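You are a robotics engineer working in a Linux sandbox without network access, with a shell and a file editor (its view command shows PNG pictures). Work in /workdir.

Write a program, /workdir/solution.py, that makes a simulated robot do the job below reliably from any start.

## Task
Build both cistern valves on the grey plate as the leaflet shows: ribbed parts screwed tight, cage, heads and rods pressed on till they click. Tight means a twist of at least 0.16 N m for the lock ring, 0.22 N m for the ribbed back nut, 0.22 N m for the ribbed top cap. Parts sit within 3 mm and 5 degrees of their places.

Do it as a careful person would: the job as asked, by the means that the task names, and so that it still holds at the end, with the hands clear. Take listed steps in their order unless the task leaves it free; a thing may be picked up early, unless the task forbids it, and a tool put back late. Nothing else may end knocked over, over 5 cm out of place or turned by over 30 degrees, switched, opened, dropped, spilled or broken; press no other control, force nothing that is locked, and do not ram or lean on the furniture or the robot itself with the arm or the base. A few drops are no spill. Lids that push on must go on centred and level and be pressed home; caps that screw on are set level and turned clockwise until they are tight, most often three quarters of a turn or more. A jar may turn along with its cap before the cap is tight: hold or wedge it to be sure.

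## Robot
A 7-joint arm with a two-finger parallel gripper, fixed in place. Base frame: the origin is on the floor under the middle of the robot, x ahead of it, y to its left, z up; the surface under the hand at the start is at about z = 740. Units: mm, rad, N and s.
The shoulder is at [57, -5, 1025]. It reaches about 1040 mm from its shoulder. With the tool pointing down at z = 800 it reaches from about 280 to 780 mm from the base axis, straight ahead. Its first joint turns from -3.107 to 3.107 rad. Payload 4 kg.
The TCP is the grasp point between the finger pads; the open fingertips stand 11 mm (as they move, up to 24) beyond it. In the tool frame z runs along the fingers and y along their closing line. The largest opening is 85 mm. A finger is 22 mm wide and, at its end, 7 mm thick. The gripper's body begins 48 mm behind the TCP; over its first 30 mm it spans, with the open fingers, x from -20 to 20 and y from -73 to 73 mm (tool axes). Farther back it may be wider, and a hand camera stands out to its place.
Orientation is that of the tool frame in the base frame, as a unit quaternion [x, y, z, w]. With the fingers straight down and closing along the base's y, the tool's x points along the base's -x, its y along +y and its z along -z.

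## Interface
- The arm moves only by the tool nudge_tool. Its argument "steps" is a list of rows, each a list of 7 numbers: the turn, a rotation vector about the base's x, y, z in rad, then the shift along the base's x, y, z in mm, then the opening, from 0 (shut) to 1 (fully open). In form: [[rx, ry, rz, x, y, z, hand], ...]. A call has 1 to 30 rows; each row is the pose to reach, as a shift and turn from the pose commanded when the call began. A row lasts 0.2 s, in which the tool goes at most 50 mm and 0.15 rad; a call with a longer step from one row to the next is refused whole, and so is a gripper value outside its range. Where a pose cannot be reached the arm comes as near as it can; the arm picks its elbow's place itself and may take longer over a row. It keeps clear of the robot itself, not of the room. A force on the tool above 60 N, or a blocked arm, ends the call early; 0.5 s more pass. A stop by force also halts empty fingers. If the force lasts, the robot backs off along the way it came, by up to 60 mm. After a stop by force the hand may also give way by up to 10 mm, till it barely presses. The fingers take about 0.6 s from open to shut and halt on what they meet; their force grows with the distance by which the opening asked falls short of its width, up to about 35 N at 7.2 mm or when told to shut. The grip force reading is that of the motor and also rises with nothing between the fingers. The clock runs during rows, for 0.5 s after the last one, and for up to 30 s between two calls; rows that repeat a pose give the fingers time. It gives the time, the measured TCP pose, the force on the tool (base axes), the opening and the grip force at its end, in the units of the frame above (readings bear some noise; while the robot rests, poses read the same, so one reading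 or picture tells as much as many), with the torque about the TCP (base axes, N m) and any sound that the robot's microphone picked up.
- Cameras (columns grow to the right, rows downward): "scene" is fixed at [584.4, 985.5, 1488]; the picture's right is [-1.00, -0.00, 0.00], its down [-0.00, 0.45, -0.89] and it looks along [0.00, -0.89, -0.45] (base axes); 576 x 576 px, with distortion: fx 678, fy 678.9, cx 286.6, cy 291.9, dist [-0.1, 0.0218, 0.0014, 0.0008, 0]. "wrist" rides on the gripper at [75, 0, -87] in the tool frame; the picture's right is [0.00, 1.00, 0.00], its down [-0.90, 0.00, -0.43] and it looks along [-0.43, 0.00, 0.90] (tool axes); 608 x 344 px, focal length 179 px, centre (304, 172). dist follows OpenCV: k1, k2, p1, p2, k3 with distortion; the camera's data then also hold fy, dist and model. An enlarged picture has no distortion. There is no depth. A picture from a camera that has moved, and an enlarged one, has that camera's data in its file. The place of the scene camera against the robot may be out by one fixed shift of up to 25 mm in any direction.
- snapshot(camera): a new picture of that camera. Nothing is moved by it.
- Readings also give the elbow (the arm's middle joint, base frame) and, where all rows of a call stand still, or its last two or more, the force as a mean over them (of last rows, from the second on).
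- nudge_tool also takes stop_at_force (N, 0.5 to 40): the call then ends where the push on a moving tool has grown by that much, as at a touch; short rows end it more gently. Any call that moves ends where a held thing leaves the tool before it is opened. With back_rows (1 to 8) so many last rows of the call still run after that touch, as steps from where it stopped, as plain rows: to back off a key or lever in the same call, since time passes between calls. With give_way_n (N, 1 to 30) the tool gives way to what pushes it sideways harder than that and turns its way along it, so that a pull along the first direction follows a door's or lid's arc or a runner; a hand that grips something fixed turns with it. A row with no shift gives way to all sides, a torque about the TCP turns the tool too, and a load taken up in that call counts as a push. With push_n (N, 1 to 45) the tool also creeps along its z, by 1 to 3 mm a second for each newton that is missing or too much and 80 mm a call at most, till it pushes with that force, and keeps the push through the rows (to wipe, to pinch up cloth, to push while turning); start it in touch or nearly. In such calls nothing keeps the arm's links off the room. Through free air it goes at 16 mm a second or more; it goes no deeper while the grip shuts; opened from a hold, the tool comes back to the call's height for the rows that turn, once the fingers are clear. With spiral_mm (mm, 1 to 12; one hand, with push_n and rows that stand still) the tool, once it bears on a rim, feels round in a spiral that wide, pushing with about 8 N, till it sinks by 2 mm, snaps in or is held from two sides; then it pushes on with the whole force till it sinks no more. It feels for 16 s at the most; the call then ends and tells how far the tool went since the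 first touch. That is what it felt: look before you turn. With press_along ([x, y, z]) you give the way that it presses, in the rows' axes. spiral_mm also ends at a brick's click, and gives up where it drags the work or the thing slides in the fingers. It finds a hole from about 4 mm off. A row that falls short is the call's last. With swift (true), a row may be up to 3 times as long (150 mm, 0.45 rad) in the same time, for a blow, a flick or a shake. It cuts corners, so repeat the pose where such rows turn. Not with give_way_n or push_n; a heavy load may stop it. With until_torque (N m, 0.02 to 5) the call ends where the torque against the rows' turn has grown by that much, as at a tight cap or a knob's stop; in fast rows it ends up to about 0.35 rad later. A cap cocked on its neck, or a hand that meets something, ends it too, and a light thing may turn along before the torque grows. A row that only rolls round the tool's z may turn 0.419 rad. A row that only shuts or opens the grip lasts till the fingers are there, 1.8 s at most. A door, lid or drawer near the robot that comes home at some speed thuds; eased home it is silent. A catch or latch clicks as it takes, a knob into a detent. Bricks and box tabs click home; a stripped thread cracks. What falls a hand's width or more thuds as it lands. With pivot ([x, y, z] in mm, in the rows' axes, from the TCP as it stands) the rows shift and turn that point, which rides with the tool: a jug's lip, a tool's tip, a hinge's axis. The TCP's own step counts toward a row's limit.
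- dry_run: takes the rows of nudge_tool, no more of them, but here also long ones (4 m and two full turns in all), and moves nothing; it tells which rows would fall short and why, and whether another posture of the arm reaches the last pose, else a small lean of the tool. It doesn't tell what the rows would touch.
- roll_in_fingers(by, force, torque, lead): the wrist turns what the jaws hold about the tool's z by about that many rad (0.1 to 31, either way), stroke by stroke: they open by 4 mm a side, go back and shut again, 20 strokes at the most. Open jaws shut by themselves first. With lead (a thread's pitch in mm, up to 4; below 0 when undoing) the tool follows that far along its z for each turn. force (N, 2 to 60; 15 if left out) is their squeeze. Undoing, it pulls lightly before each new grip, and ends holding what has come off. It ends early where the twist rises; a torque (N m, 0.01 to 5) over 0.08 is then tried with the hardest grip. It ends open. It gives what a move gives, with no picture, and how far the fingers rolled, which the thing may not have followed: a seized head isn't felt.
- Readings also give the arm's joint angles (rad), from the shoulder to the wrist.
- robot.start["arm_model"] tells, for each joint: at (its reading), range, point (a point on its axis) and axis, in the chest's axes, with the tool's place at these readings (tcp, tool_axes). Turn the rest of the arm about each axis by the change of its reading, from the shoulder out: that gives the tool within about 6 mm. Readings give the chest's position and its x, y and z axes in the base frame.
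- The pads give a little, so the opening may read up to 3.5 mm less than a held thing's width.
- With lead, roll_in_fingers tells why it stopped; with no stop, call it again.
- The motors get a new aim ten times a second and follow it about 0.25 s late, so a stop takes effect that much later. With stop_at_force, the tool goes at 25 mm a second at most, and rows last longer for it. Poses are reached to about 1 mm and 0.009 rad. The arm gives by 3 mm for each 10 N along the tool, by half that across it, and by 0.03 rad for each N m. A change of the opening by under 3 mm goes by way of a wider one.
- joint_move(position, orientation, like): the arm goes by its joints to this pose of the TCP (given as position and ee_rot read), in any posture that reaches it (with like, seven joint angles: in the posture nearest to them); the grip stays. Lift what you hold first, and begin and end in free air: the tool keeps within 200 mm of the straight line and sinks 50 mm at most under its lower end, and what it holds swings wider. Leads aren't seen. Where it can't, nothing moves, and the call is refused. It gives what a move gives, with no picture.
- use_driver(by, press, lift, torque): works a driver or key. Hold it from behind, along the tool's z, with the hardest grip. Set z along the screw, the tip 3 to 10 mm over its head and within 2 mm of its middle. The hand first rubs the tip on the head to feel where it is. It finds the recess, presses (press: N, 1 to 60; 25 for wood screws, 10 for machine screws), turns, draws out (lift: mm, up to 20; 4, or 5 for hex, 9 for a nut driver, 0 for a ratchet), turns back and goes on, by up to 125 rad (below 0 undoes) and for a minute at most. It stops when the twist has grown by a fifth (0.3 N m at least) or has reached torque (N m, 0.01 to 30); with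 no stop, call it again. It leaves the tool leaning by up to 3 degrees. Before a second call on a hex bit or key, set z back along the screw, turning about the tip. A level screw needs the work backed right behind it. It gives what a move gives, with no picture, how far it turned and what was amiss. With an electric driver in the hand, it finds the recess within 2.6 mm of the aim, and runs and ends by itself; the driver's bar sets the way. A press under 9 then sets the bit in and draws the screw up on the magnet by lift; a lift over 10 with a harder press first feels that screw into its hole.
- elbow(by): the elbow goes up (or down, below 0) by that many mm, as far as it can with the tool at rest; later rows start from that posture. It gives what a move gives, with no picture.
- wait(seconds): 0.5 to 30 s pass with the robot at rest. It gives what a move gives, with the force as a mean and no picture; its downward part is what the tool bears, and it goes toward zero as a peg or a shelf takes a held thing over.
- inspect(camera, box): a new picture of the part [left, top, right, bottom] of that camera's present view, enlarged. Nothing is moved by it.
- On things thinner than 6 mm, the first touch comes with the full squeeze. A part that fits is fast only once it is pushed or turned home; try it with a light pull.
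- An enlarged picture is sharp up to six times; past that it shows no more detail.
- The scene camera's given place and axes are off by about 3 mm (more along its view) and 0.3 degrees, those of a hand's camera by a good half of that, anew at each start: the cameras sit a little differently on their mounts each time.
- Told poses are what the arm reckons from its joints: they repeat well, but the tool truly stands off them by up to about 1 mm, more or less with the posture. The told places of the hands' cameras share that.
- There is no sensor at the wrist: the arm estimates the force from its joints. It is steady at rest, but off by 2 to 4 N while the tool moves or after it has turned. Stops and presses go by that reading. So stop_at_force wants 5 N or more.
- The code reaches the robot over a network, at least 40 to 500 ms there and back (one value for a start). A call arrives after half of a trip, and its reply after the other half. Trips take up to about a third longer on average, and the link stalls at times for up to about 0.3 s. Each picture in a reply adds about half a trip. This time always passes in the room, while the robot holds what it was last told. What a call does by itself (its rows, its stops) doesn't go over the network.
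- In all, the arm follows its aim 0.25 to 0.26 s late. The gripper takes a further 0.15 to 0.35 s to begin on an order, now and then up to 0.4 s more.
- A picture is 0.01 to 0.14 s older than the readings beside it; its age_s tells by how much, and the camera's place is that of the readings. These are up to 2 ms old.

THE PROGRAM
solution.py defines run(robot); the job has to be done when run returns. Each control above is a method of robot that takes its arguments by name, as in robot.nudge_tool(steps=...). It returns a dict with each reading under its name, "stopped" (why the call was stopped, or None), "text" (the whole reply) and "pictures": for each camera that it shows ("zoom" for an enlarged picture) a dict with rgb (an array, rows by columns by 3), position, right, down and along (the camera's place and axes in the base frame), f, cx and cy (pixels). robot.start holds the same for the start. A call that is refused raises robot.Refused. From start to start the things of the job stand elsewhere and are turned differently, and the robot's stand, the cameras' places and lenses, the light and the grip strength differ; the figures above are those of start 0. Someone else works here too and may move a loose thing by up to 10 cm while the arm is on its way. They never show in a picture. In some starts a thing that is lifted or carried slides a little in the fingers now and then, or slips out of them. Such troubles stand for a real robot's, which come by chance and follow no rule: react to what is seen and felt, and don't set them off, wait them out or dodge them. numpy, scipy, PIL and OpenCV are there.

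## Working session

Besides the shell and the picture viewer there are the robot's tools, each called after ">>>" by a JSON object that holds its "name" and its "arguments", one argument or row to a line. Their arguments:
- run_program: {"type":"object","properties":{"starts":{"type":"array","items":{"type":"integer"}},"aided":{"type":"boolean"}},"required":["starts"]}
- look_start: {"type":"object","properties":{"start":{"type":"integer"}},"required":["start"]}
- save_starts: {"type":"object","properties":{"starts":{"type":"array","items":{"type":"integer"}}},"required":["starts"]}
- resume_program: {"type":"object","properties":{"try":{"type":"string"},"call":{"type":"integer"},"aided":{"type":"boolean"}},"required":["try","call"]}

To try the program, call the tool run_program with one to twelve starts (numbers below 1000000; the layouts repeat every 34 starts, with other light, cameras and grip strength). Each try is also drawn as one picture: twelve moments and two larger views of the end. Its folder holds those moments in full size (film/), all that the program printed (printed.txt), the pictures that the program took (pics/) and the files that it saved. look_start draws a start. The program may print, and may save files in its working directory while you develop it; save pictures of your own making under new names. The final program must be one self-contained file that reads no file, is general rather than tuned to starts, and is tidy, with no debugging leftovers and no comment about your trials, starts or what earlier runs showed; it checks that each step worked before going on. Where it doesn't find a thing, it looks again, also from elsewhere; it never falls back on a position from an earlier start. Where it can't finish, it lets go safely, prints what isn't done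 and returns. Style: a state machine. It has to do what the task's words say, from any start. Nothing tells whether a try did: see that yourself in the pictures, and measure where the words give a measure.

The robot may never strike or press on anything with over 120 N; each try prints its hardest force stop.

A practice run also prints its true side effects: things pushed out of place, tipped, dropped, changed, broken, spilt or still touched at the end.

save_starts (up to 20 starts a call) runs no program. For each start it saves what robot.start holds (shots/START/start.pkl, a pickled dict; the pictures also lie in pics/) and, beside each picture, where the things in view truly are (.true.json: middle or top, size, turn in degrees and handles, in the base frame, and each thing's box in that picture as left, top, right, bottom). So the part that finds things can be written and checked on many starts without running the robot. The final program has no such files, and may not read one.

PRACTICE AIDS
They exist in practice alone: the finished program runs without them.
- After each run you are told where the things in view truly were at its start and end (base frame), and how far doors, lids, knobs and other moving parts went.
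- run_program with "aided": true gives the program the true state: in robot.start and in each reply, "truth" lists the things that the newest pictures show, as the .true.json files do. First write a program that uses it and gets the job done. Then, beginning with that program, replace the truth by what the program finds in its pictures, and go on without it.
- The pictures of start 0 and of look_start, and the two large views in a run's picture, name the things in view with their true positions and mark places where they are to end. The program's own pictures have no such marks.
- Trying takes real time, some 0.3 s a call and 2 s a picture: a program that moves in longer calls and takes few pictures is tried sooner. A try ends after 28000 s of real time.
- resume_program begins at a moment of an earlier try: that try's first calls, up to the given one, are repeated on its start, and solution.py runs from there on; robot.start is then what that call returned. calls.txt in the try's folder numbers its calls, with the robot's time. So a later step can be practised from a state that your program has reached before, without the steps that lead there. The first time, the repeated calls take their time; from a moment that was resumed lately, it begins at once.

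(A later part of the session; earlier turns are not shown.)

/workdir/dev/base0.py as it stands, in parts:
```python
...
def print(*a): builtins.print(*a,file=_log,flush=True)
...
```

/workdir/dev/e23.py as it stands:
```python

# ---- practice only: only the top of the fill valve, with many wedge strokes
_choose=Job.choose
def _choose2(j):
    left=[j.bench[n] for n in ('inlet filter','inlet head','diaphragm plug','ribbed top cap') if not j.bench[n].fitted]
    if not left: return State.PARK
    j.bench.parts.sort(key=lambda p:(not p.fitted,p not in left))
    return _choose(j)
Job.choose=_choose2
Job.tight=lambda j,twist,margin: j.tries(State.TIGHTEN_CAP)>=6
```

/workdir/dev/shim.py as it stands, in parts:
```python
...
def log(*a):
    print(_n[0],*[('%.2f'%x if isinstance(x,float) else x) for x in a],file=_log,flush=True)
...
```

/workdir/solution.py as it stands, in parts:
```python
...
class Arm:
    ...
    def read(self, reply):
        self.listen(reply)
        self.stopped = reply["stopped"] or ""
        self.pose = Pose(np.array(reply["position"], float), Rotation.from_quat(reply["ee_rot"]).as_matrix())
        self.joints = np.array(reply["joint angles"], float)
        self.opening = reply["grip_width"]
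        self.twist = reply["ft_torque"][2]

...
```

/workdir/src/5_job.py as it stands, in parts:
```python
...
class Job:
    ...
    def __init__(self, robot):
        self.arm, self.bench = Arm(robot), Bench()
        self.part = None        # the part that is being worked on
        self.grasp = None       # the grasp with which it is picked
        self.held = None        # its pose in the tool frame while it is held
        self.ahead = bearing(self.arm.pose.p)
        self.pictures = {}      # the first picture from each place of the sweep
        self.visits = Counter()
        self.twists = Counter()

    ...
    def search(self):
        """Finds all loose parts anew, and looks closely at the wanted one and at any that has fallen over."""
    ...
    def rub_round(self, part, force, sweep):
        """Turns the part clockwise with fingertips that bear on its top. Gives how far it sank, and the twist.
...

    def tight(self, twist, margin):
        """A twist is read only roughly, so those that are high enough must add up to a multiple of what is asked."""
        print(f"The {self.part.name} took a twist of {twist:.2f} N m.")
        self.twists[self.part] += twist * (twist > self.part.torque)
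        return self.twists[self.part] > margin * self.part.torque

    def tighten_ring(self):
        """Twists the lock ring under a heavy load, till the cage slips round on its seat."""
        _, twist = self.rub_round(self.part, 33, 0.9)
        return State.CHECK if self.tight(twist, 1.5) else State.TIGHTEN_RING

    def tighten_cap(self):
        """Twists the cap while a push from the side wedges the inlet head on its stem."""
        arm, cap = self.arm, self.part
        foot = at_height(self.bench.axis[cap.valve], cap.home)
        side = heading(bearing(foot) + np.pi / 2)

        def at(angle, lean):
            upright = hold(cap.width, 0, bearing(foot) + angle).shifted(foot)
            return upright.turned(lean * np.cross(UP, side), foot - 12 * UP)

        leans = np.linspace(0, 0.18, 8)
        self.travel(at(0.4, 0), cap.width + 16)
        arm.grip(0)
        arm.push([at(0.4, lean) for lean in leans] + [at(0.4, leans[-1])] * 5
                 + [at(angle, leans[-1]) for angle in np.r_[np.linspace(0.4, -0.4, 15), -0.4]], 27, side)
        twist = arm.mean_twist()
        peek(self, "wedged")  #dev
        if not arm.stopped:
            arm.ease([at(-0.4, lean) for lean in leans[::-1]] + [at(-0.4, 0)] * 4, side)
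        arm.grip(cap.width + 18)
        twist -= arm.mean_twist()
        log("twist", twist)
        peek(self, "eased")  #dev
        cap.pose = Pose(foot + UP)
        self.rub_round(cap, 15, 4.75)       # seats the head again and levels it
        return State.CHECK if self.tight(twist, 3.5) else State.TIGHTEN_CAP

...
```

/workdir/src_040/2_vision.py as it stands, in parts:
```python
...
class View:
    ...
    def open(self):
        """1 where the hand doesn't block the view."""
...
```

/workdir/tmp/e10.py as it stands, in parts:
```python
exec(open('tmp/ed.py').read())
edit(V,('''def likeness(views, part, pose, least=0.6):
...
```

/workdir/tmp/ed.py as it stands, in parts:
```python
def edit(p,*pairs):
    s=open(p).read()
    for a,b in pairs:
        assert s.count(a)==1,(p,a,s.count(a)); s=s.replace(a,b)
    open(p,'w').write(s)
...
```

>>> {"name": "run_program", "arguments": {
  "starts": [20,21,22,23,25,12,17,41],
  "aided": true
}}

```text
start 20: the program ran to its end; ended at 884 s after 408 calls; force stops 0; side effects: none; picture: runs/041_start20/film.png
truly, at the start (base frame, mm): flush seal middle [578.0, -101.0, 747.0], turned 150.0 degrees; overflow pipe middle [693.0, -327.0, 807.0], turned -155.0 degrees; weight ring middle [642.0, -49.0, 746.0], turned -52.0 degrees; yellow float middle [686.0, 50.0, 758.0], turned -148.0 degrees; rubber washer middle [256.0, -313.0, 744.0], turned 109.0 degrees; blue float middle [350.0, -429.0, 764.0], turned 30.0 degrees; inlet filter middle [265.0, -672.0, 758.0], turned 17.0 degrees; diaphragm plug middle [127.0, -532.0, 751.0], turned -141.0 degrees; valve cage middle [635.0, -418.0, 796.0], turned -78.0 degrees; lock ring middle [824.0, -112.0, 749.0], turned -83.0 degrees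; rod head middle [429.0, -203.0, 758.0], turned -166.0 degrees; green push rod middle [214.0, -481.0, 768.0], turned 90.0 degrees; orange push rod middle [299.0, -571.0, 768.0], turned 45.0 degrees; ribbed back nut middle [338.0, -248.0, 748.0], turned -9.0 degrees; inlet head middle [249.0, -591.0, 764.0], turned 172.0 degrees; ribbed top cap middle [366.0, -330.0, 748.0], turned -159.0 degrees
truly, at the end (base frame, mm): flush seal middle [578.0, -101.0, 747.0], turned 150.0 degrees; overflow pipe middle [693.0, -327.0, 807.0], turned -155.0 degrees; weight ring middle [642.0, -49.0, 746.0], turned -52.0 degrees; yellow float middle [686.0, 50.0, 758.0], turned -148.0 degrees; rubber washer middle [256.0, -313.0, 744.0], turned 109.0 degrees; blue float middle [350.0, -429.0, 764.0], turned 30.0 degrees; diaphragm plug middle [492.0, -359.0, 907.0], turned -124.0 degrees; valve cage middle [635.0, -418.0, 796.0], turned -78.0 degrees; lock ring middle [824.0, -112.0, 749.0], turned -83.0 degrees; rod head middle [429.0, -203.0, 758.0], turned -166.0 degrees; green push rod middle [214.0, -481.0, 768.0], turned 90.0 degrees; orange push rod middle [299.0, -571.0, 768.0], turned 45.0 degrees; ribbed back nut middle [331.0, -238.0, 748.0], turned 1.0 degrees; inlet head middle [491.0, -358.0, 882.0], turned -131.0 degrees; ribbed top cap middle [491.0, -359.0, 901.0], turned -142.0 degrees
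The ribbed top cap has slipped out of the fingers.
The ribbed top cap lies tipped over.
Both valves are built.

start 21: the program ran to its end; ended at 825 s after 345 calls; force stops 0; side effects: none; picture: runs/041_start21/film.png
truly, at the start (base frame, mm): flush seal middle [71.0, 628.0, 747.0], turned 56.0 degrees; overflow pipe middle [434.0, 511.0, 807.0], turned 101.0 degrees; weight ring middle [34.0, 553.0, 746.0], turned 64.0 degrees; yellow float middle [276.0, 450.0, 758.0], turned -125.0 degrees; rubber washer middle [281.0, 323.0, 744.0], turned -157.0 degrees; blue float middle [311.0, 227.0, 764.0], turned 114.0 degrees; inlet filter middle [573.0, 334.0, 758.0], turned 25.0 degrees; diaphragm plug middle [532.0, -18.0, 751.0], turned -112.0 degrees; valve cage middle [150.0, 441.0, 796.0], turned -32.0 degrees; lock ring middle [218.0, 556.0, 749.0], turned 136.0 degrees; rod head middle [344.0, 612.0, 758.0], turned -174.0 degrees; green push rod middle [773.0, 141.0, 768.0], turned -97.0 degrees; orange push rod middle [563.0, 138.0, 768.0], turned 0.0 degrees; ribbed back nut middle [408.0, 149.0, 748.0], turned -12.0 degrees; inlet head middle [815.0, 72.0, 764.0], turned 86.0 degrees; ribbed top cap middle [714.0, -17.0, 748.0], turned 170.0 degrees
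truly, at the end (base frame, mm): flush seal middle [71.0, 628.0, 747.0], turned 56.0 degrees; overflow pipe middle [434.0, 511.0, 807.0], turned 101.0 degrees; weight ring middle [34.0, 553.0, 746.0], turned 64.0 degrees; yellow float middle [276.0, 450.0, 758.0], turned -125.0 degrees; rubber washer middle [281.0, 323.0, 744.0], turned -157.0 degrees; blue float middle [311.0, 227.0, 764.0], turned 114.0 degrees; diaphragm plug middle [463.0, 314.0, 906.0], turned -176.0 degrees; valve cage middle [150.0, 441.0, 796.0], turned -32.0 degrees; lock ring middle [218.0, 556.0, 749.0], turned 136.0 degrees; rod head middle [344.0, 612.0, 758.0], turned -174.0 degrees; green push rod middle [773.0, 141.0, 768.0], turned -97.0 degrees; orange push rod middle [563.0, 138.0, 768.0], turned 0.0 degrees; ribbed back nut middle [408.0, 149.0, 748.0], turned -12.0 degrees; inlet head middle [463.0, 315.0, 882.0], turned 29.0 degrees; ribbed top cap middle [463.0, 315.0, 900.0], turned 69.0 degrees
Both valves are built.

start 22: the program ran to its end; ended at 777 s after 348 calls; force stops 0; side effects: none; picture: runs/041_start22/film.png
truly, at the start (base frame, mm): flush seal middle [424.0, -234.0, 747.0], turned 93.0 degrees; overflow pipe middle [764.0, -192.0, 807.0], turned -75.0 degrees; weight ring middle [596.0, 83.0, 746.0], turned 137.0 degrees; yellow float middle [658.0, -189.0, 758.0], turned 24.0 degrees; rubber washer middle [320.0, -453.0, 744.0], turned 83.0 degrees; blue float middle [197.0, -446.0, 764.0], turned -159.0 degrees; inlet filter middle [361.0, -205.0, 758.0], turned -102.0 degrees; diaphragm plug middle [215.0, -284.0, 751.0], turned -173.0 degrees; valve cage middle [832.0, -137.0, 796.0], turned -5.0 degrees; lock ring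 middle [661.0, -26.0, 749.0], turned -153.0 degrees; rod head middle [733.0, 82.0, 758.0], turned 60.0 degrees; green push rod middle [538.0, -385.0, 768.0], turned -140.0 degrees; orange push rod middle [361.0, -269.0, 768.0], turned 18.0 degrees; ribbed back nut middle [321.0, -676.0, 748.0], turned -102.0 degrees; inlet head middle [404.0, -146.0, 764.0], turned -146.0 degrees; ribbed top cap middle [375.0, -401.0, 748.0], turned 85.0 degrees
truly, at the end (base frame, mm): flush seal middle [424.0, -234.0, 747.0], turned 93.0 degrees; overflow pipe middle [764.0, -192.0, 807.0], turned -75.0 degrees; weight ring middle [596.0, 83.0, 746.0], turned 137.0 degrees; yellow float middle [658.0, -189.0, 758.0], turned 24.0 degrees; rubber washer middle [320.0, -453.0, 744.0], turned 83.0 degrees; blue float middle [197.0, -446.0, 764.0], turned -159.0 degrees; diaphragm plug middle [455.0, -322.0, 907.0], turned -21.0 degrees; valve cage middle [832.0, -137.0, 796.0], turned -5.0 degrees; lock ring middle [661.0, -26.0, 749.0], turned -153.0 degrees; rod head middle [733.0, 82.0, 758.0], turned 60.0 degrees; green push rod middle [538.0, -385.0, 768.0], turned -140.0 degrees; orange push rod middle [361.0, -269.0, 768.0], turned 18.0 degrees; ribbed back nut middle [321.0, -676.0, 748.0], turned -102.0 degrees; inlet head middle [456.0, -322.0, 882.0], turned -27.0 degrees; ribbed top cap middle [455.0, -322.0, 900.0], turned -163.0 degrees
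Both valves are built.

start 23: the program ran to its end; ended at 844 s after 348 calls; force stops 0; side effects: none; picture: runs/041_start23/film.png
truly, at the start (base frame, mm): flush seal middle [437.0, -110.0, 747.0], turned 75.0 degrees; overflow pipe middle [725.0, -303.0, 807.0], turned -66.0 degrees; weight ring middle [698.0, -139.0, 746.0], turned -59.0 degrees; yellow float middle [399.0, -191.0, 758.0], turned 133.0 degrees; rubber washer middle [297.0, -253.0, 744.0], turned -156.0 degrees; blue float middle [535.0, -443.0, 764.0], turned 120.0 degrees; inlet filter middle [393.0, -384.0, 758.0], turned 163.0 degrees; diaphragm plug middle [333.0, -342.0, 751.0], turned -153.0 degrees; valve cage middle [814.0, -52.0, 796.0], turned -2.0 degrees; lock ring middle [610.0, -385.0, 749.0], turned -63.0 degrees; rod head middle [721.0, 68.0, 758.0], turned 45.0 degrees; green push rod middle [108.0, -471.0, 768.0], turned 130.0 degrees; orange push rod middle [298.0, -648.0, 768.0], turned 109.0 degrees; ribbed back nut middle [255.0, -548.0, 748.0], turned 153.0 degrees; inlet head middle [340.0, -424.0, 764.0], turned 140.0 degrees; ribbed top cap middle [125.0, -394.0, 748.0], turned -48.0 degrees
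truly, at the end (base frame, mm): flush seal middle [437.0, -110.0, 747.0], turned 75.0 degrees; overflow pipe middle [725.0, -303.0, 807.0], turned -66.0 degrees; weight ring middle [698.0, -139.0, 746.0], turned -59.0 degrees; yellow float middle [399.0, -191.0, 758.0], turned 133.0 degrees; rubber washer middle [297.0, -253.0, 744.0], turned -156.0 degrees; blue float middle [535.0, -443.0, 764.0], turned 120.0 degrees; diaphragm plug middle [456.0, -322.0, 907.0], turned -41.0 degrees; valve cage middle [814.0, -52.0, 796.0], turned -2.0 degrees; lock ring middle [610.0, -385.0, 749.0], turned -63.0 degrees; rod head middle [721.0, 68.0, 758.0], turned 45.0 degrees; green push rod middle [108.0, -471.0, 768.0], turned 130.0 degrees; orange push rod middle [298.0, -648.0, 768.0], turned 109.0 degrees; ribbed back nut middle [255.0, -548.0, 748.0], turned 153.0 degrees; inlet head middle [456.0, -322.0, 882.0], turned -95.0 degrees; ribbed top cap middle [455.0, -322.0, 900.0], turned 71.0 degrees
Both valves are built.

start 25: the program ran to its end; ended at 759 s after 342 calls; force stops 0; side effects: none; picture: runs/041_start25/film.png
truly, at the start (base frame, mm): flush seal middle [642.0, -157.0, 747.0], turned -36.0 degrees; overflow pipe middle [488.0, -55.0, 807.0], turned 109.0 degrees; weight ring middle [773.0, 40.0, 746.0], turned -21.0 degrees; yellow float middle [426.0, -112.0, 758.0], turned -170.0 degrees; rubber washer middle [171.0, -508.0, 744.0], turned 97.0 degrees; blue float middle [587.0, -254.0, 764.0], turned 149.0 degrees; inlet filter middle [285.0, -628.0, 758.0], turned 180.0 degrees; diaphragm plug middle [203.0, -461.0, 751.0], turned -36.0 degrees; valve cage middle [674.0, 99.0, 796.0], turned 125.0 degrees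; lock ring middle [602.0, 23.0, 749.0], turned 115.0 degrees; rod head middle [380.0, -50.0, 758.0], turned 142.0 degrees; green push rod middle [333.0, -224.0, 768.0], turned 21.0 degrees; orange push rod middle [262.0, -462.0, 768.0], turned 54.0 degrees; ribbed back nut middle [134.0, -448.0, 748.0], turned -46.0 degrees; inlet head middle [101.0, -600.0, 764.0], turned -62.0 degrees; ribbed top cap middle [218.0, -373.0, 748.0], turned 44.0 degrees
truly, at the end (base frame, mm): flush seal middle [642.0, -157.0, 747.0], turned -36.0 degrees; overflow pipe middle [488.0, -55.0, 807.0], turned 109.0 degrees; weight ring middle [773.0, 40.0, 746.0], turned -21.0 degrees; yellow float middle [426.0, -112.0, 758.0], turned -170.0 degrees; rubber washer middle [171.0, -508.0, 744.0], turned 97.0 degrees; blue float middle [587.0, -254.0, 764.0], turned 149.0 degrees; diaphragm plug middle [420.0, -286.0, 907.0], turned -163.0 degrees; valve cage middle [674.0, 99.0, 796.0], turned 125.0 degrees; lock ring middle [602.0, 23.0, 749.0], turned 115.0 degrees; rod head middle [380.0, -50.0, 758.0], turned 142.0 degrees; green push rod middle [333.0, -224.0, 768.0], turned 21.0 degrees; orange push rod middle [262.0, -462.0, 768.0], turned 54.0 degrees; ribbed back nut middle [134.0, -448.0, 748.0], turned -46.0 degrees; inlet head middle [420.0, -287.0, 882.0], turned -142.0 degrees; ribbed top cap middle [420.0, -287.0, 900.0], turned -96.0 degrees; leaflet middle [634.0, -434.0, 873.0], turned -136.0 degrees
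Both valves are built.

start 12: the program ran to its end; ended at 864 s after 342 calls; force stops 0; side effects: none; picture: runs/041_start12/film.png
truly, at the start (base frame, mm): flush seal middle [697.0, -295.0, 747.0], turned -163.0 degrees; overflow pipe middle [699.0, 40.0, 807.0], turned -8.0 degrees; weight ring middle [610.0, -84.0, 746.0], turned -169.0 degrees; yellow float middle [661.0, -437.0, 758.0], turned -13.0 degrees; rubber washer middle [560.0, -503.0, 744.0], turned -43.0 degrees; blue float middle [180.0, -601.0, 764.0], turned 10.0 degrees; inlet filter middle [394.0, -333.0, 758.0], turned -39.0 degrees; diaphragm plug middle [317.0, -347.0, 751.0], turned -134.0 degrees; valve cage middle [659.0, -167.0, 796.0], turned 12.0 degrees; lock ring middle [763.0, -41.0, 749.0], turned -160.0 degrees; rod head middle [885.0, -50.0, 758.0], turned -148.0 degrees; green push rod middle [445.0, -756.0, 768.0], turned -85.0 degrees; orange push rod middle [546.0, -234.0, 768.0], turned 24.0 degrees; ribbed back nut middle [439.0, -398.0, 748.0], turned 56.0 degrees; inlet head middle [303.0, -717.0, 764.0], turned -140.0 degrees; ribbed top cap middle [309.0, -455.0, 748.0], turned 117.0 degrees
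truly, at the end (base frame, mm): flush seal middle [697.0, -295.0, 747.0], turned -163.0 degrees; overflow pipe middle [699.0, 40.0, 807.0], turned -8.0 degrees; weight ring middle [610.0, -84.0, 746.0], turned -169.0 degrees; yellow float middle [661.0, -437.0, 758.0], turned -13.0 degrees; rubber washer middle [560.0, -503.0, 744.0], turned -43.0 degrees; blue float middle [180.0, -601.0, 764.0], turned 10.0 degrees; diaphragm plug middle [527.0, -392.0, 906.0], turned -7.0 degrees; valve cage middle [659.0, -167.0, 796.0], turned 12.0 degrees; lock ring middle [763.0, -41.0, 749.0], turned -160.0 degrees; rod head middle [885.0, -50.0, 758.0], turned -148.0 degrees; green push rod middle [445.0, -756.0, 768.0], turned -85.0 degrees; orange push rod middle [546.0, -234.0, 768.0], turned 24.0 degrees; ribbed back nut middle [439.0, -398.0, 748.0], turned 56.0 degrees; inlet head middle [527.0, -393.0, 882.0], turned 16.0 degrees; ribbed top cap middle [527.0, -393.0, 900.0], turned -119.0 degrees
Both valves are built.

start 17: the program ran to its end; ended at 861 s after 382 calls; force stops 0; side effects: none; picture: runs/041_start17/film.png
truly, at the start (base frame, mm): flush seal middle [928.0, -111.0, 747.0], turned 113.0 degrees; overflow pipe middle [685.0, -287.0, 807.0], turned 180.0 degrees; weight ring middle [804.0, -150.0, 746.0], turned 114.0 degrees; yellow float middle [550.0, -110.0, 758.0], turned -169.0 degrees; rubber washer middle [344.0, -303.0, 744.0], turned 102.0 degrees; blue float middle [433.0, -325.0, 764.0], turned -127.0 degrees; inlet filter middle [477.0, -429.0, 758.0], turned 3.0 degrees; diaphragm plug middle [224.0, -444.0, 751.0], turned 165.0 degrees; valve cage middle [738.0, -61.0, 796.0], turned 168.0 degrees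; lock ring middle [854.0, 4.0, 749.0], turned 142.0 degrees; rod head middle [615.0, -34.0, 758.0], turned -115.0 degrees; green push rod middle [511.0, -177.0, 768.0], turned 73.0 degrees; orange push rod middle [397.0, -397.0, 768.0], turned 75.0 degrees; ribbed back nut middle [232.0, -333.0, 748.0], turned 118.0 degrees; inlet head middle [350.0, -646.0, 764.0], turned -117.0 degrees; ribbed top cap middle [310.0, -524.0, 748.0], turned -109.0 degrees
truly, at the end (base frame, mm): flush seal middle [928.0, -111.0, 747.0], turned 113.0 degrees; overflow pipe middle [685.0, -287.0, 807.0], turned 180.0 degrees; weight ring middle [804.0, -150.0, 746.0], turned 114.0 degrees; yellow float middle [550.0, -110.0, 758.0], turned -169.0 degrees; rubber washer middle [344.0, -303.0, 744.0], turned 102.0 degrees; blue float middle [433.0, -325.0, 764.0], turned -127.0 degrees; diaphragm plug middle [561.0, -286.0, 906.0], turned -33.0 degrees; valve cage middle [738.0, -61.0, 796.0], turned 168.0 degrees; lock ring middle [854.0, 4.0, 749.0], turned 142.0 degrees; rod head middle [615.0, -34.0, 758.0], turned -115.0 degrees; green push rod middle [511.0, -177.0, 768.0], turned 73.0 degrees; orange push rod middle [397.0, -397.0, 768.0], turned 75.0 degrees; ribbed back nut middle [232.0, -333.0, 748.0], turned 118.0 degrees; inlet head middle [562.0, -287.0, 882.0], turned 109.0 degrees; ribbed top cap middle [562.0, -287.0, 900.0], turned 70.0 degrees
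Both valves are built.

start 41: the program ran to its end; ended at 719 s after 335 calls; force stops 0; side effects: none; picture: runs/041_start41/film.png
truly, at the start (base frame, mm): flush seal middle [453.0, -213.0, 747.0], turned 63.0 degrees; overflow pipe middle [717.0, -193.0, 807.0], turned 79.0 degrees; weight ring middle [504.0, -119.0, 746.0], turned -10.0 degrees; yellow float middle [893.0, -82.0, 758.0], turned 77.0 degrees; rubber washer middle [371.0, -199.0, 744.0], turned -138.0 degrees; blue float middle [678.0, -378.0, 764.0], turned -169.0 degrees; inlet filter middle [515.0, -566.0, 758.0], turned -24.0 degrees; diaphragm plug middle [453.0, -397.0, 751.0], turned 78.0 degrees; valve cage middle [609.0, -39.0, 796.0], turned -58.0 degrees; lock ring middle [707.0, 39.0, 749.0], turned 18.0 degrees; rod head middle [824.0, -38.0, 758.0], turned -136.0 degrees; green push rod middle [765.0, -234.0, 768.0], turned 65.0 degrees; orange push rod middle [363.0, -283.0, 768.0], turned -66.0 degrees; ribbed back nut middle [224.0, -534.0, 748.0], turned 34.0 degrees; inlet head middle [503.0, -442.0, 764.0], turned -91.0 degrees; ribbed top cap middle [335.0, -453.0, 748.0], turned 43.0 degrees
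truly, at the end (base frame, mm): flush seal middle [453.0, -213.0, 747.0], turned 63.0 degrees; overflow pipe middle [717.0, -193.0, 807.0], turned 79.0 degrees; weight ring middle [504.0, -119.0, 746.0], turned -10.0 degrees; yellow float middle [893.0, -82.0, 758.0], turned 77.0 degrees; rubber washer middle [371.0, -199.0, 744.0], turned -138.0 degrees; blue float middle [678.0, -378.0, 764.0], turned -169.0 degrees; diaphragm plug middle [527.0, -322.0, 906.0], turned -9.0 degrees; valve cage middle [609.0, -39.0, 796.0], turned -58.0 degrees; lock ring middle [707.0, 39.0, 749.0], turned 18.0 degrees; rod head middle [824.0, -38.0, 758.0], turned -136.0 degrees; green push rod middle [765.0, -234.0, 768.0], turned 65.0 degrees; orange push rod middle [363.0, -283.0, 768.0], turned -66.0 degrees; ribbed back nut middle [224.0, -534.0, 748.0], turned 34.0 degrees; inlet head middle [527.0, -322.0, 882.0], turned -172.0 degrees; ribbed top cap middle [527.0, -322.0, 900.0], turned -51.0 degrees
Both valves are built.
```

```bash
cd /workdir && cat > tmp/cap2.py <<'EOF'
import glob,re,sys
for pat in sys.argv[1:]:
  for f in sorted(glob.glob(f'/workdir/runs/{pat}*/log.txt')):
    out=[];grip=0;last=None
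    for l in open(f):
        if "'push_n': 27" in l or "'push_n': 3" in l and 0:
            grip=re.search(r' w \S+ (\S+)',l)[1]
        m=re.match(r'\d+ (rubbed|wedged|eased) ribbed top cap REL (\S+) base (\S+) (\S+).* tilt (\d+)',l)
        if m:
            rel,base=float(m[2]),float(m[3])
            if m[1]=='wedged': out.append('\n     W%.0f head%+.0f t%s'%(rel,(base-last+180)%360-180,m[5]))
            elif m[1]=='eased': out.append('e%.0f t%s z%.0f'%(rel,m[5],float(m[4])))
            else: out.append('r%.0f t%s'%(rel,m[5]))
            last=base
        m=re.match(r'\d+ twist (\S+)',l)
        if m: out.append('(%s)'%m[1])
        m=re.match(r'\d+ check ribbed top cap (.*)',l)
        if m: chk=m[1]
    if out: print(f.split('/')[3],'grip',grip,' '.join(out),'|',chk)
EOF
python3 tmp/cap2.py 041; grep -l crack runs/041*/log.txt
```

```text
041_start12 grip 22.20 r351 t1 r109 t1 r225 t1 r332 t1 r245 t0 r244 t0 
     W236 head-8 t8 (-0.22) e237 t2 z117 r236 t0 
     W229 head-3 t10 (0.51) e229 t3 z116 r229 t0 
     W228 head-13 t8 (0.16) e228 t3 z116 r229 t0 
     W228 head+0 t10 (0.18) e228 t0 z117 r228 t0 
     W227 head-15 t10 (0.30) e227 t0 z118 r227 t0 
     W226 head-16 t11 (0.83) e226 t2 z118 r225 t0 | 0.46 [ 1.06 -1.54  0.  ] TRUE d [0.  1.7 0.5] foot 152 yaw -119 tilt 0
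041_start17 grip 32.00 r90 t1 r186 t1 r288 t1 r33 t1 r346 t0 
     W328 head-3 t10 (0.43) e328 t2 z117 r328 t0 
     W327 head-20 t9 (0.06) e327 t3 z118 r327 t0 
     W324 head-27 t9 (0.45) e324 t2 z118 r324 t1 
     W323 head-49 t9 (0.10) e323 t3 z118 r323 t0 
     W322 head-7 t9 (0.55) e322 t2 z117 r322 t1 
     W322 head-27 t10 (0.52) e321 t3 z118 r321 t0 | 0.39 [ 0.31 -0.43  0.  ] TRUE d [-0.3  0.4  0.5] foot 152 yaw 70 tilt 0
041_start20 grip 30.90 r111 t1 r208 t2 r309 t2 r47 t2 r13 t0 
     W359 head-8 t10 (0.48) e359 t1 z118 r358 t1 
     W358 head-14 t7 (-0.02) e358 t2 z118 r358 t1 
     W353 head+1 t10 (0.55) e354 t3 z117 r354 t1 
     W351 head-1 t11 (1.23) e351 t1 z118 r352 t1 
     W351 head-13 t8 (0.01) e351 t2 z118 r351 t1 
     W350 head-3 t10 (1.10) e349 t3 z117 r349 t2 | 0.36 [ 0.45 -2.38  0.  ] TRUE d [ 0.3  0.4 -0.5] foot 151 yaw -142 tilt 2
041_start21 grip 30.60 r189 t2 r303 t2 r53 t1 r157 t1 r64 t0 r62 t0 
     W48 head-24 t10 (0.40) e48 t2 z118 r48 t1 
     W45 head-9 t11 (0.81) e44 t2 z117 r44 t0 
     W43 head-10 t10 (0.17) e44 t2 z117 r44 t1 
     W42 head+1 t10 (0.35) e42 t2 z117 r43 t1 
     W41 head+0 t11 (0.92) e40 t3 z117 r40 t1 
     W41 head-14 t10 (0.07) e40 t1 z117 r40 t0 | 0.51 [1.2  0.66 0.  ] TRUE d [-0.5 -0.2  0.5] foot 152 yaw 69 tilt 0
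041_start22 grip 34.60 r353 t2 r105 t3 r222 t3 r343 t3 r249 t0 r247 t0 
     W238 head-21 t10 (0.22) e238 t3 z117 r237 t1 
     W230 head-38 t8 (0.44) e229 t2 z117 r230 t1 
     W226 head+4 t11 (1.05) e227 t3 z118 r228 t1 
     W226 head-30 t8 (0.24) e227 t2 z118 r227 t0 
     W226 head-35 t8 (0.14) e226 t2 z118 r226 t2 
     W224 head+2 t10 (0.65) e224 t2 z117 r224 t1 | 0.35 [-0.2  -0.84  0.  ] TRUE d [-0.5  0.4  0.5] foot 151 yaw -163 tilt 1
041_start23 grip 37.50 r295 t2 r37 t2 r134 t2 r232 t3 r191 t0 r191 t0 
     W170 head-6 t8 (0.38) e170 t2 z117 r170 t0 
     W169 head-31 t9 (0.80) e169 t3 z117 r169 t1 
     W168 head+0 t10 (0.43) e168 t3 z117 r168 t1 
     W167 head-20 t8 (0.11) e168 t1 z118 r167 t1 
     W166 head-4 t10 (0.67) e166 t1 z117 r166 t0 
     W166 head-26 t10 (0.25) e166 t3 z117 r166 t1 | 0.34 [ 0.26 -1.05  0.  ] TRUE d [0.4 0.5 0.5] foot 151 yaw 71 tilt 1
041_start25 grip 29.80 r171 t2 r261 t2 r352 t2 r85 t2 r74 t1 
     W50 head-2 t10 (0.89) e52 t2 z117 r51 t2 
     W51 head-22 t8 (0.17) e50 t3 z118 r51 t1 
     W50 head-14 t10 (0.96) e49 t2 z117 r49 t1 
     W48 head-20 t9 (0.36) e49 t2 z117 r49 t1 
     W48 head-41 t8 (0.20) e48 t2 z118 r48 t1 
     W47 head+0 t11 (1.12) e46 t2 z117 r46 t1 | 0.36 [-0.47 -0.15  0.  ] TRUE d [-0.8 -1.1  0.5] foot 152 yaw -96 tilt 1
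041_start41 grip 29.20 r243 t1 r341 t1 r77 t1 r176 t1 r145 t0 
     W127 head-14 t10 (0.52) e128 t2 z117 r128 t0 
     W126 head-10 t10 (0.58) e126 t1 z117 r126 t0 
     W125 head-1 t11 (1.01) e124 t2 z118 r124 t0 
     W122 head+1 t10 (0.99) e122 t2 z117 r121 t0 
     W121 head-4 t10 (0.49) e121 t2 z117 r121 t0 
     W121 head-28 t10 (0.35) e121 t2 z118 r121 t0 | 0.39 [ 0.29 -0.42  0.  ] TRUE d [-0.6  0.6  0.5] foot 152 yaw -51 tilt 0
```

```bash
cd /workdir; tmp/L 037_start86 410 440 260; grep -h "'push_n': 33" runs/03[1-7]*/log.txt | sed -e "s/'//g" -e 's/.*\]} //' | cut -c1-130
```

```text
410   > nudge {n:2,last:[0,0,0,0,0,0,0.42]} [458.9,387.6,908.7] F [-1.98,0.76,0.94] T [-0.21,-0.26,0.09] w 36.10 0.10 q3,6,7 [-0.05,1.15,-0.03] t 1094.20  
411   > nudge {n:21,last:[0,0,2.38,0,0,0,0.42]} [458.6,387.9,908.7] F [-5.7,1.0,0.1] T [-0.11,-0.21,-0.13] w 36.10 0.10 q3,6,7 [-0.63,1.21,2.06] t 1099.30  
412   > nudge {n:4,last:[0,0,0,0,0,-7.0,0.42]} [458.7,388.2,902.3] F [-6.0,0.3,-0.1] T [-0.08,-0.26,0.01] w 36.10 0.00 q3,6,7 [-0.62,1.19,2.05] t 1100.90  
413   > nudge {push_n:12,n:27,last:[0,0,1.53,0,0,0,0.42]} [456.6,385.9,901.6] F [-2.8,0.5,12.1] T [-0.01,-0.41,0.12] w 36.30 1.40 q3,6,7 [0.54,1.16,-2.08] t 1110.20  
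414   > nudge {push_n:1,n:8,last:[0,0,0,0,0,0,0.42]} [457.1,386.3,901.8] F [-4.87,-0.56,4.98] T [-0.09,-0.57,0.06] w 36.10 0.50 q3,6,7 [0.55,1.18,-2.09] t 1112.60  
415   > nudge {n:5,last:[0,0,0,1.24,1.21,10.12,0.42]} [459.2,387.6,909.9] F [-3.2,1.6,-2.0] T [-0.28,-0.37,-0.05] w 36.10 0.00 q3,6,7 [0.55,1.2,-2.09] t 1114.50  
416   > nudge {n:21,last:[0,0,2.38,0,0,0,0.42]} [459.1,387.6,909.5] F [-1.2,0.4,0.8] T [-0.03,-0.16,0.27] w 36.10 0.10 q3,6,7 [-0.06,1.15,-0.03] t 1119.50  
416 rub 12 4.75 foot 119.93 sunk 0.40 twist 0
416 == TIGHTEN_RING lock ring 1 clicks 1 real 1083
417   > nudge {n:2,last:[0,0,0,0,0,0,0.42]} [459.0,387.7,909.6] F [-1.05,0.27,0.7] T [0.02,-0.16,0.24] w 36.10 0.10 q3,6,7 [-0.06,1.15,-0.03] t 1120.80  
418   > nudge {n:5,last:[0,0,0.45,0,0,0,0.42]} [458.9,388.1,910.1] F [-0.4,-0.7,-0.4] T [0.06,0.03,-0.02] w 36.10 0.10 q3,6,7 [-0.17,1.15,0.36] t 1122.70  
419   > nudge {n:4,last:[0,0,0,0,0,-7.0,0.42]} [458.8,388.3,902.9] F [-0.3,-0.3,0.8] T [0.01,-0.04,0.17] w 36.10 0.00 q3,6,7 [-0.17,1.13,0.36] t 1124.30  
420   > nudge {push_n:33,n:18,last:[0,0,-0.9,0,0,0,0.42]} [456.7,384.6,902.5] F [-1.7,0.7,3.5] T [-0.27,-0.11,0.14] w 35.60 0.10 q3,6,7 [0.02,1.07,-0.31] t 1128.60 stopped in row 18:the force on the tool passed its limit at 60 N (the readings are from after th
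420 == TIGHTEN_RING lock ring 2 clicks 1 real 1096
421   > nudge {n:3,last:[0,0,0,0,0,60,0.42]} [456.7,384.0,960.8] F [0.4,0.1,-1.9] T [0.09,0.1,-0.06] w 35.60 0.00 q3,6,7 [0.02,1.22,-0.32] t 1130.00  
422   > joint {} [460.1,388.7,962.5] F [-1.1,0.5,0.5] T [-0.22,-0.12,0.11] w 35.60 0.00 q3,6,7 [0.01,1.28,0.01] t 1132.00  
423   > nudge {saf:14,n:4,last:[0,0,0,0,0,-51.4,0.42]} [459.2,388.7,910.7] F [0,1.1,1.3] T [-0.03,0.01,0.02] w 35.20 0.10 q3,6,7 [0.01,1.15,0.01] t 1135.10  
424   > nudge {n:5,last:[0,0,0.45,0,0,0,0.42]} [459.3,388.8,910.7] F [-0.1,0.6,0.5] T [0.05,0.07,0.01] w 35.60 0.00 q3,6,7 [-0.11,1.15,0.4] t 1136.90  
425   > nudge {n:4,last:[0,0,0,0,0,-7.0,0.42]} [459.5,388.8,903.7] F [0.2,0.5,-0.5] T [0.12,0.02,0.08] w 35.60 0.00 q3,6,7 [-0.11,1.13,0.39] t 1138.50  
426   > nudge {push_n:33,n:18,last:[0,0,-0.9,0,0,0,0.42]} [456.5,384.1,900.6] F [4.1,2.3,34.3] T [0.17,0.03,0.35] w 39.60 8.80 q3,6,7 [0.11,1.06,-0.37] t 1143.00  
427   > wait {seconds:0.5} [456.5,384.0,900.6] F [3.82,2.3,34.37] T [0.19,-0.01,0.24] w 39.60 9.10 q3,6,7 [0.11,1.06,-0.37] t 1144.30  
428   > wait {seconds:0.5} [456.5,384.0,900.6] F [3.7,2.52,34.86] T [0.16,0,0.2] w 39.60 9.30 q3,6,7 [0.11,1.06,-0.37] t 1145.70  
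429   > wait {seconds:0.5} [456.5,384.0,900.6] F [3.68,2.61,35.05] T [0.16,-0.02,0.15] w 39.60 8.90 q3,6,7 [0.11,1.06,-0.37] t 1147.00  
430   > nudge {push_n:1,n:8,last:[0,0,0,0,0,0,0.42]} [458.5,387.3,902.1] F [0.27,-0.11,9.83] T [0.09,0.03,0.06] w 35.20 0.00 q3,6,7 [0.12,1.13,-0.38] t 1149.50  
431   > nudge {n:4,last:[0,0,0,0.81,0.78,8.28,0.42]} [458.3,387.8,902.7] F [1.4,0.1,-0.2] T [0.1,0.16,0.02] w 35.20 0.10 q3,6,7 [0.12,1.13,-0.38] t 1150.70 stopped in row 3:the held thing left the tool; the commanded pose is now the measured one 
432   > nudge {n:4,last:[0,0,-0,1.14,0.96,7.4,0.42]} [459.7,388.7,910.9] F [0.3,0.4,-1.4] T [0.12,-0.04,-0.12] w 35.60 0.20 q3,6,7 [0.12,1.16,-0.39] t 1152.40  
433   > wait {seconds:0.5} [459.6,388.6,910.7] F [0.39,0.46,-1.36] T [0.14,-0.03,-0.11] w 35.60 0.10 q3,6,7 [0.12,1.16,-0.39] t 1153.70  
434   > wait {seconds:0.5} [459.6,388.6,910.7] F [0.47,0.49,-1.36] T [0.15,-0.05,-0.11] w 35.60 0.00 q3,6,7 [0.12,1.16,-0.39] t 1155.10  
435   > wait {seconds:0.5} [459.6,388.6,910.7] F [0.47,0.52,-1.16] T [0.14,-0.02,-0.12] w 35.60 0.10 q3,6,7 [0.12,1.16,-0.39] t 1156.40  
436   > nudge {n:5,last:[0,0,0.45,0,0,0,0.42]} [459.4,388.6,910.8] F [1.6,1.2,1.3] T [0.1,0.15,-0.06] w 35.60 0.00 q3,6,7 [0,1.15,0.0] t 1158.20  
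436 rub 33 0.90 foot 118.93 sunk 1.00 twist 0.35
436 == CHECK lock ring 1 clicks 1 real 1142
437   > nudge {n:3,last:[0,0,0,0,0,45.0,0.42]} [459.3,388.7,955.6] F [1.1,0.8,-1.0] T [0.1,0.1,-0.05] w 35.60 0.00 q3,6,7 [-0,1.27,-0.0] t 1159.70  
438   > joint {} [459.3,388.9,961.4] F [1.6,1.3,-1.6] T [0,0.05,-0.23] w 35.60 0.00 q3,6,7 [-0,1.28,-0.0] t 1160.70  
439   > nudge {n:1,last:[0,0,0,0,0,0,1.0]} [459.1,388.8,960.9] F [1.26,1.06,-1.34] T [0.03,-0.05,-0.18] w 85.10 0.00 q3,6,7 [-0,1.28,-0.0] t 1162.80  
[559.4, -280.5, 900.9] F [0.5, 0.3, 36.4] T [0.18, -0.02, 0.28] w 38.40 8.50 q3,6,7 [0.28, 1.13, -0.28] t 1042.20  
[523.9, -244.4, 901.5] F [0.3, -0.5, 36.9] T [0.24, 0.0, 0.23] w 37.60 7.30 q3,6,7 [0.29, 1.03, -0.26] t 1380.10  
[596.3, -314.5, 901.3] F [0.8, -2.0, 35.6] T [0.06, 0.2, 0.32] w 40.90 8.50 q3,6,7 [0.27, 1.24, -0.31] t 1216.30  
[453.6, 314.6, 901.6] F [2.3, 0.9, 34.7] T [0.35, 0.19, 0.14] w 37.10 7.80 q3,6,7 [0.06, 0.98, -0.39] t 1143.20  
[455.0, 314.9, 901.1] F [3.9, 0.5, 37.1] T [0.12, 0.26, 0.23] w 38.40 12.50 q3,6,7 [0.06, 0.98, -0.39] t 1164.10  
[594.9, -174.3, 900.7] F [0.5, -1.4, 36.3] T [0.4, 0.11, 0.34] w 39.20 9.50 q3,6,7 [0.24, 1.09, -0.3] t 980.80  
[559.0, -209.6, 901.2] F [-0.6, 1.7, 36.5] T [0.18, -0.38, 0.58] w 38.40 7.80 q3,6,7 [0.27, 1.07, -0.28] t 1210.90  
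[630.6, -211.2, 901.0] F [2.7, -3.7, 33.2] T [0.49, 0.4, 0.31] w 38.30 8.40 q3,6,7 [0.25, 1.21, -0.31] t 1039.60  
[561.4, -350.8, 900.4] F [-1.2, -0.9, 35.6] T [0.05, -0.17, 0.36] w 40.50 10.00 q3,6,7 [0.29, 1.2, -0.29] t 1080.00  
[561.9, -350.6, 900.3] F [0.6, -1.1, 34.5] T [0.3, -0.22, 0.43] w 40.00 8.50 q3,6,7 [0.3, 1.22, -0.29] t 1103.70  
[454.4, 313.2, 900.9] F [2.6, 0.0, 36.9] T [0.12, 0.35, 0.26] w 36.70 8.30 q3,6,7 [0.07, 0.98, -0.4] t 1592.50  
[454.5, 314.2, 900.6] F [2.5, 2.0, 34.5] T [0.3, 0.09, 0.4] w 38.40 9.50 q3,6,7 [0.06, 0.97, -0.39] t 1614.00  
[384.1, -383.8, 900.7] F [-0.4, -0.6, 36.8] T [0.32, -0.28, 0.7] w 38.40 8.80 q3,6,7 [0.39, 1.0, -0.2] t 1744.00  
[594.5, -244.5, 900.1] F [3.2, 0.3, 37.2] T [-0.03, 0.3, 0.32] w 40.30 9.30 q3,6,7 [0.26, 1.16, -0.3] t 1625.50  
[560.5, -280.0, 900.9] F [-0.4, -0.3, 34.3] T [0.25, -0.25, 0.26] w 38.80 7.50 q3,6,7 [0.28, 1.13, -0.28] t 1947.10  
[559.0, -210.5, 901.1] F [0.1, -0.2, 35.5] T [0.15, 0.09, 0.31] w 37.10 7.40 q3,6,7 [0.26, 1.06, -0.28] t 1091.20  
[594.5, -175.0, 899.3] F [1.3, -0.6, 33.8] T [0.27, -0.18, 0.14] w 42.90 9.80 q3,6,7 [0.24, 1.09, -0.3] t 1295.60  
[384.4, -384.2, 901.0] F [0.9, -1.3, 37.2] T [0.24, -0.07, 0.34] w 39.30 7.90 q3,6,7 [0.39, 1.0, -0.2] t 1095.80  
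[594.0, -247.4, 900.6] F [-0.6, -1.9, 35.3] T [0.3, -0.41, 0.56] w 39.00 8.30 q3,6,7 [0.26, 1.16, -0.29] t 1327.90  
[594.9, -173.9, 901.2] F [0.2, 0.6, 36.1] T [0.02, -0.09, 0.45] w 40.70 9.70 q3,6,7 [0.25, 1.1, -0.3] t 1055.90  
[666.3, -176.1, 900.9] F [2.3, -1.6, 33.3] T [-0.05, 0.37, 0.22] w 38.00 7.70 q3,6,7 [0.23, 1.26, -0.33] t 1070.00  
[667.2, -177.5, 900.9] F [2.6, -2.4, 34.0] T [-0.08, 0.15, 0.25] w 37.60 7.50 q3,6,7 [0.24, 1.26, -0.33] t 1090.50  
[453.8, 313.5, 901.4] F [2.7, -0.6, 37.8] T [0.11, 0.26, 0.4] w 37.20 7.50 q3,6,7 [0.06, 0.98, -0.4] t 1070.00  
[560.5, -279.3, 900.7] F [3.3, 0.1, 36.8] T [0.15, 0.11, 0.25] w 39.50 9.60 q3,6,7 [0.28, 1.12, -0.28] t 1215.70  
[560.3, -279.6, 900.8] F [0.9, -1.6, 35.3] T [0.47, -0.11, 0.28] w 40.30 8.50 q3,6,7 [0.29, 1.12, -0.28] t 1239.00  
[560.6, -281.7, 900.9] F [1.5, -3.3, 34.6] T [0.1, 0.23, 0.24] w 38.50 7.90 q3,6,7 [0.28, 1.13, -0.28] t 1176.40  
[316.3, 525.4, 900.9] F [-1.5, 2.9, 34.3] T [-0.33, -0.15, 0.4] w 38.80 7.40 q3,6,7 [0.0, 1.13, -0.43] t 1119.60  
[560.5, -351.4, 900.7] F [0.8, -2.0, 33.1] T [0.16, 0.48, 0.27] w 40.00 8.40 q3,6,7 [0.29, 1.22, -0.29] t 1121.90  
[523.7, -243.8, 901.2] F [0.1, -1.0, 38.2] T [0.69, -0.36, 0.56] w 38.50 8.90 q3,6,7 [0.3, 1.03, -0.26] t 1330.20  
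[561.2, -352.4, 901.6] F [1.2, -2.0, 34.0] T [0.39, -0.11, 0.31] w 38.00 7.20 q3,6,7 [0.29, 1.22, -0.29] t 1218.90  
[596.0, -314.8, 900.8] F [2.7, -0.7, 34.8] T [0.39, 0.14, 0.14] w 39.60 7.90 q3,6,7 [0.27, 1.24, -0.3] t 1241.60  
[597.0, -315.3, 901.1] F [2.0, -1.8, 34.4] T [0.26, 0.13, 0.11] w 38.90 7.20 q3,6,7 [0.28, 1.25, -0.3] t 1264.60  
[455.1, 314.1, 901.4] F [2.3, 2.4, 36.5] T [-0.19, 0.03, 0.38] w 38.30 7.60 q3,6,7 [0.06, 0.98, -0.4] t 1538.80  
[456.7, 384.6, 902.5] F [-1.7, 0.7, 3.5] T [-0.27, -0.11, 0.14] w 35.60 0.10 q3,6,7 [0.02, 1.07, -0.31] t 1128.60 stopped in row 1
[456.5, 384.1, 900.6] F [4.1, 2.3, 34.3] T [0.17, 0.03, 0.35] w 39.60 8.80 q3,6,7 [0.11, 1.06, -0.37] t 1143.00  
```

```bash
cd /workdir && python3 - <<'EOF'
exec(open('tmp/ed.py').read())
edit(J,
('''    def tight(self, twist, margin):
        """A twist is read only roughly, so those that are high enough must add up to a multiple of what is asked."""
''','''    def tight(self, twist, margin):
        """A twist is read only roughly, so what the strokes took beyond the asked one must add up to the margin."""
'''),
("""        self.twists[self.part] += twist * (twist > self.part.torque)
        return self.twists[self.part] > margin * self.part.torque
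""","""        self.surplus[self.part] += max(twist - self.part.torque, 0)
        return self.surplus[self.part] > margin
"""),
("self.twists = Counter()","self.surplus = Counter()"),
("self.rub_round(self.part, 33, 0.9)","self.rub_round(self.part, 31, 0.9)"),
("self.tight(twist, 1.5)","self.tight(twist, 0.1)"),
("self.tight(twist, 3.5)","self.tight(twist, 0.5)"))
EOF
./build.sh && diff src_040/5_job.py src/5_job.py; awk 'length>120' solution.py; grep -n "twists\|#dev\|log(" solution.py; rm -rf src_042; cp -r src src_042
```

```text
54c54
<         self.twists = Counter()
---
>         self.surplus = Counter()
531c531
<         """A twist is read only roughly, so those that are high enough must add up to a multiple of what is asked."""
---
>         """A twist is read only roughly, so what the strokes took beyond the asked one must add up to the margin."""
533,534c533,534
<         self.twists[self.part] += twist * (twist > self.part.torque)
<         return self.twists[self.part] > margin * self.part.torque
---
>         self.surplus[self.part] += max(twist - self.part.torque, 0)
>         return self.surplus[self.part] > margin
538,539c538,539
<         _, twist = self.rub_round(self.part, 33, 0.9)
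<         return State.CHECK if self.tight(twist, 1.5) else State.TIGHTEN_RING
---
>         _, twist = self.rub_round(self.part, 31, 0.9)
>         return State.CHECK if self.tight(twist, 0.1) else State.TIGHTEN_RING
566c566
<         return State.CHECK if self.tight(twist, 3.5) else State.TIGHTEN_CAP
---
>         return State.CHECK if self.tight(twist, 0.5) else State.TIGHTEN_CAP
405:    tint = np.log(pixels[:, 1:2] / pixels[:, [0, 2]])
458:        red, green, blue = cv2.split(np.log(rgb))
555:        now, then = (np.log(cv2.GaussianBlur(rgb.astype(np.float32), (0, 0), 1) + 12)
```

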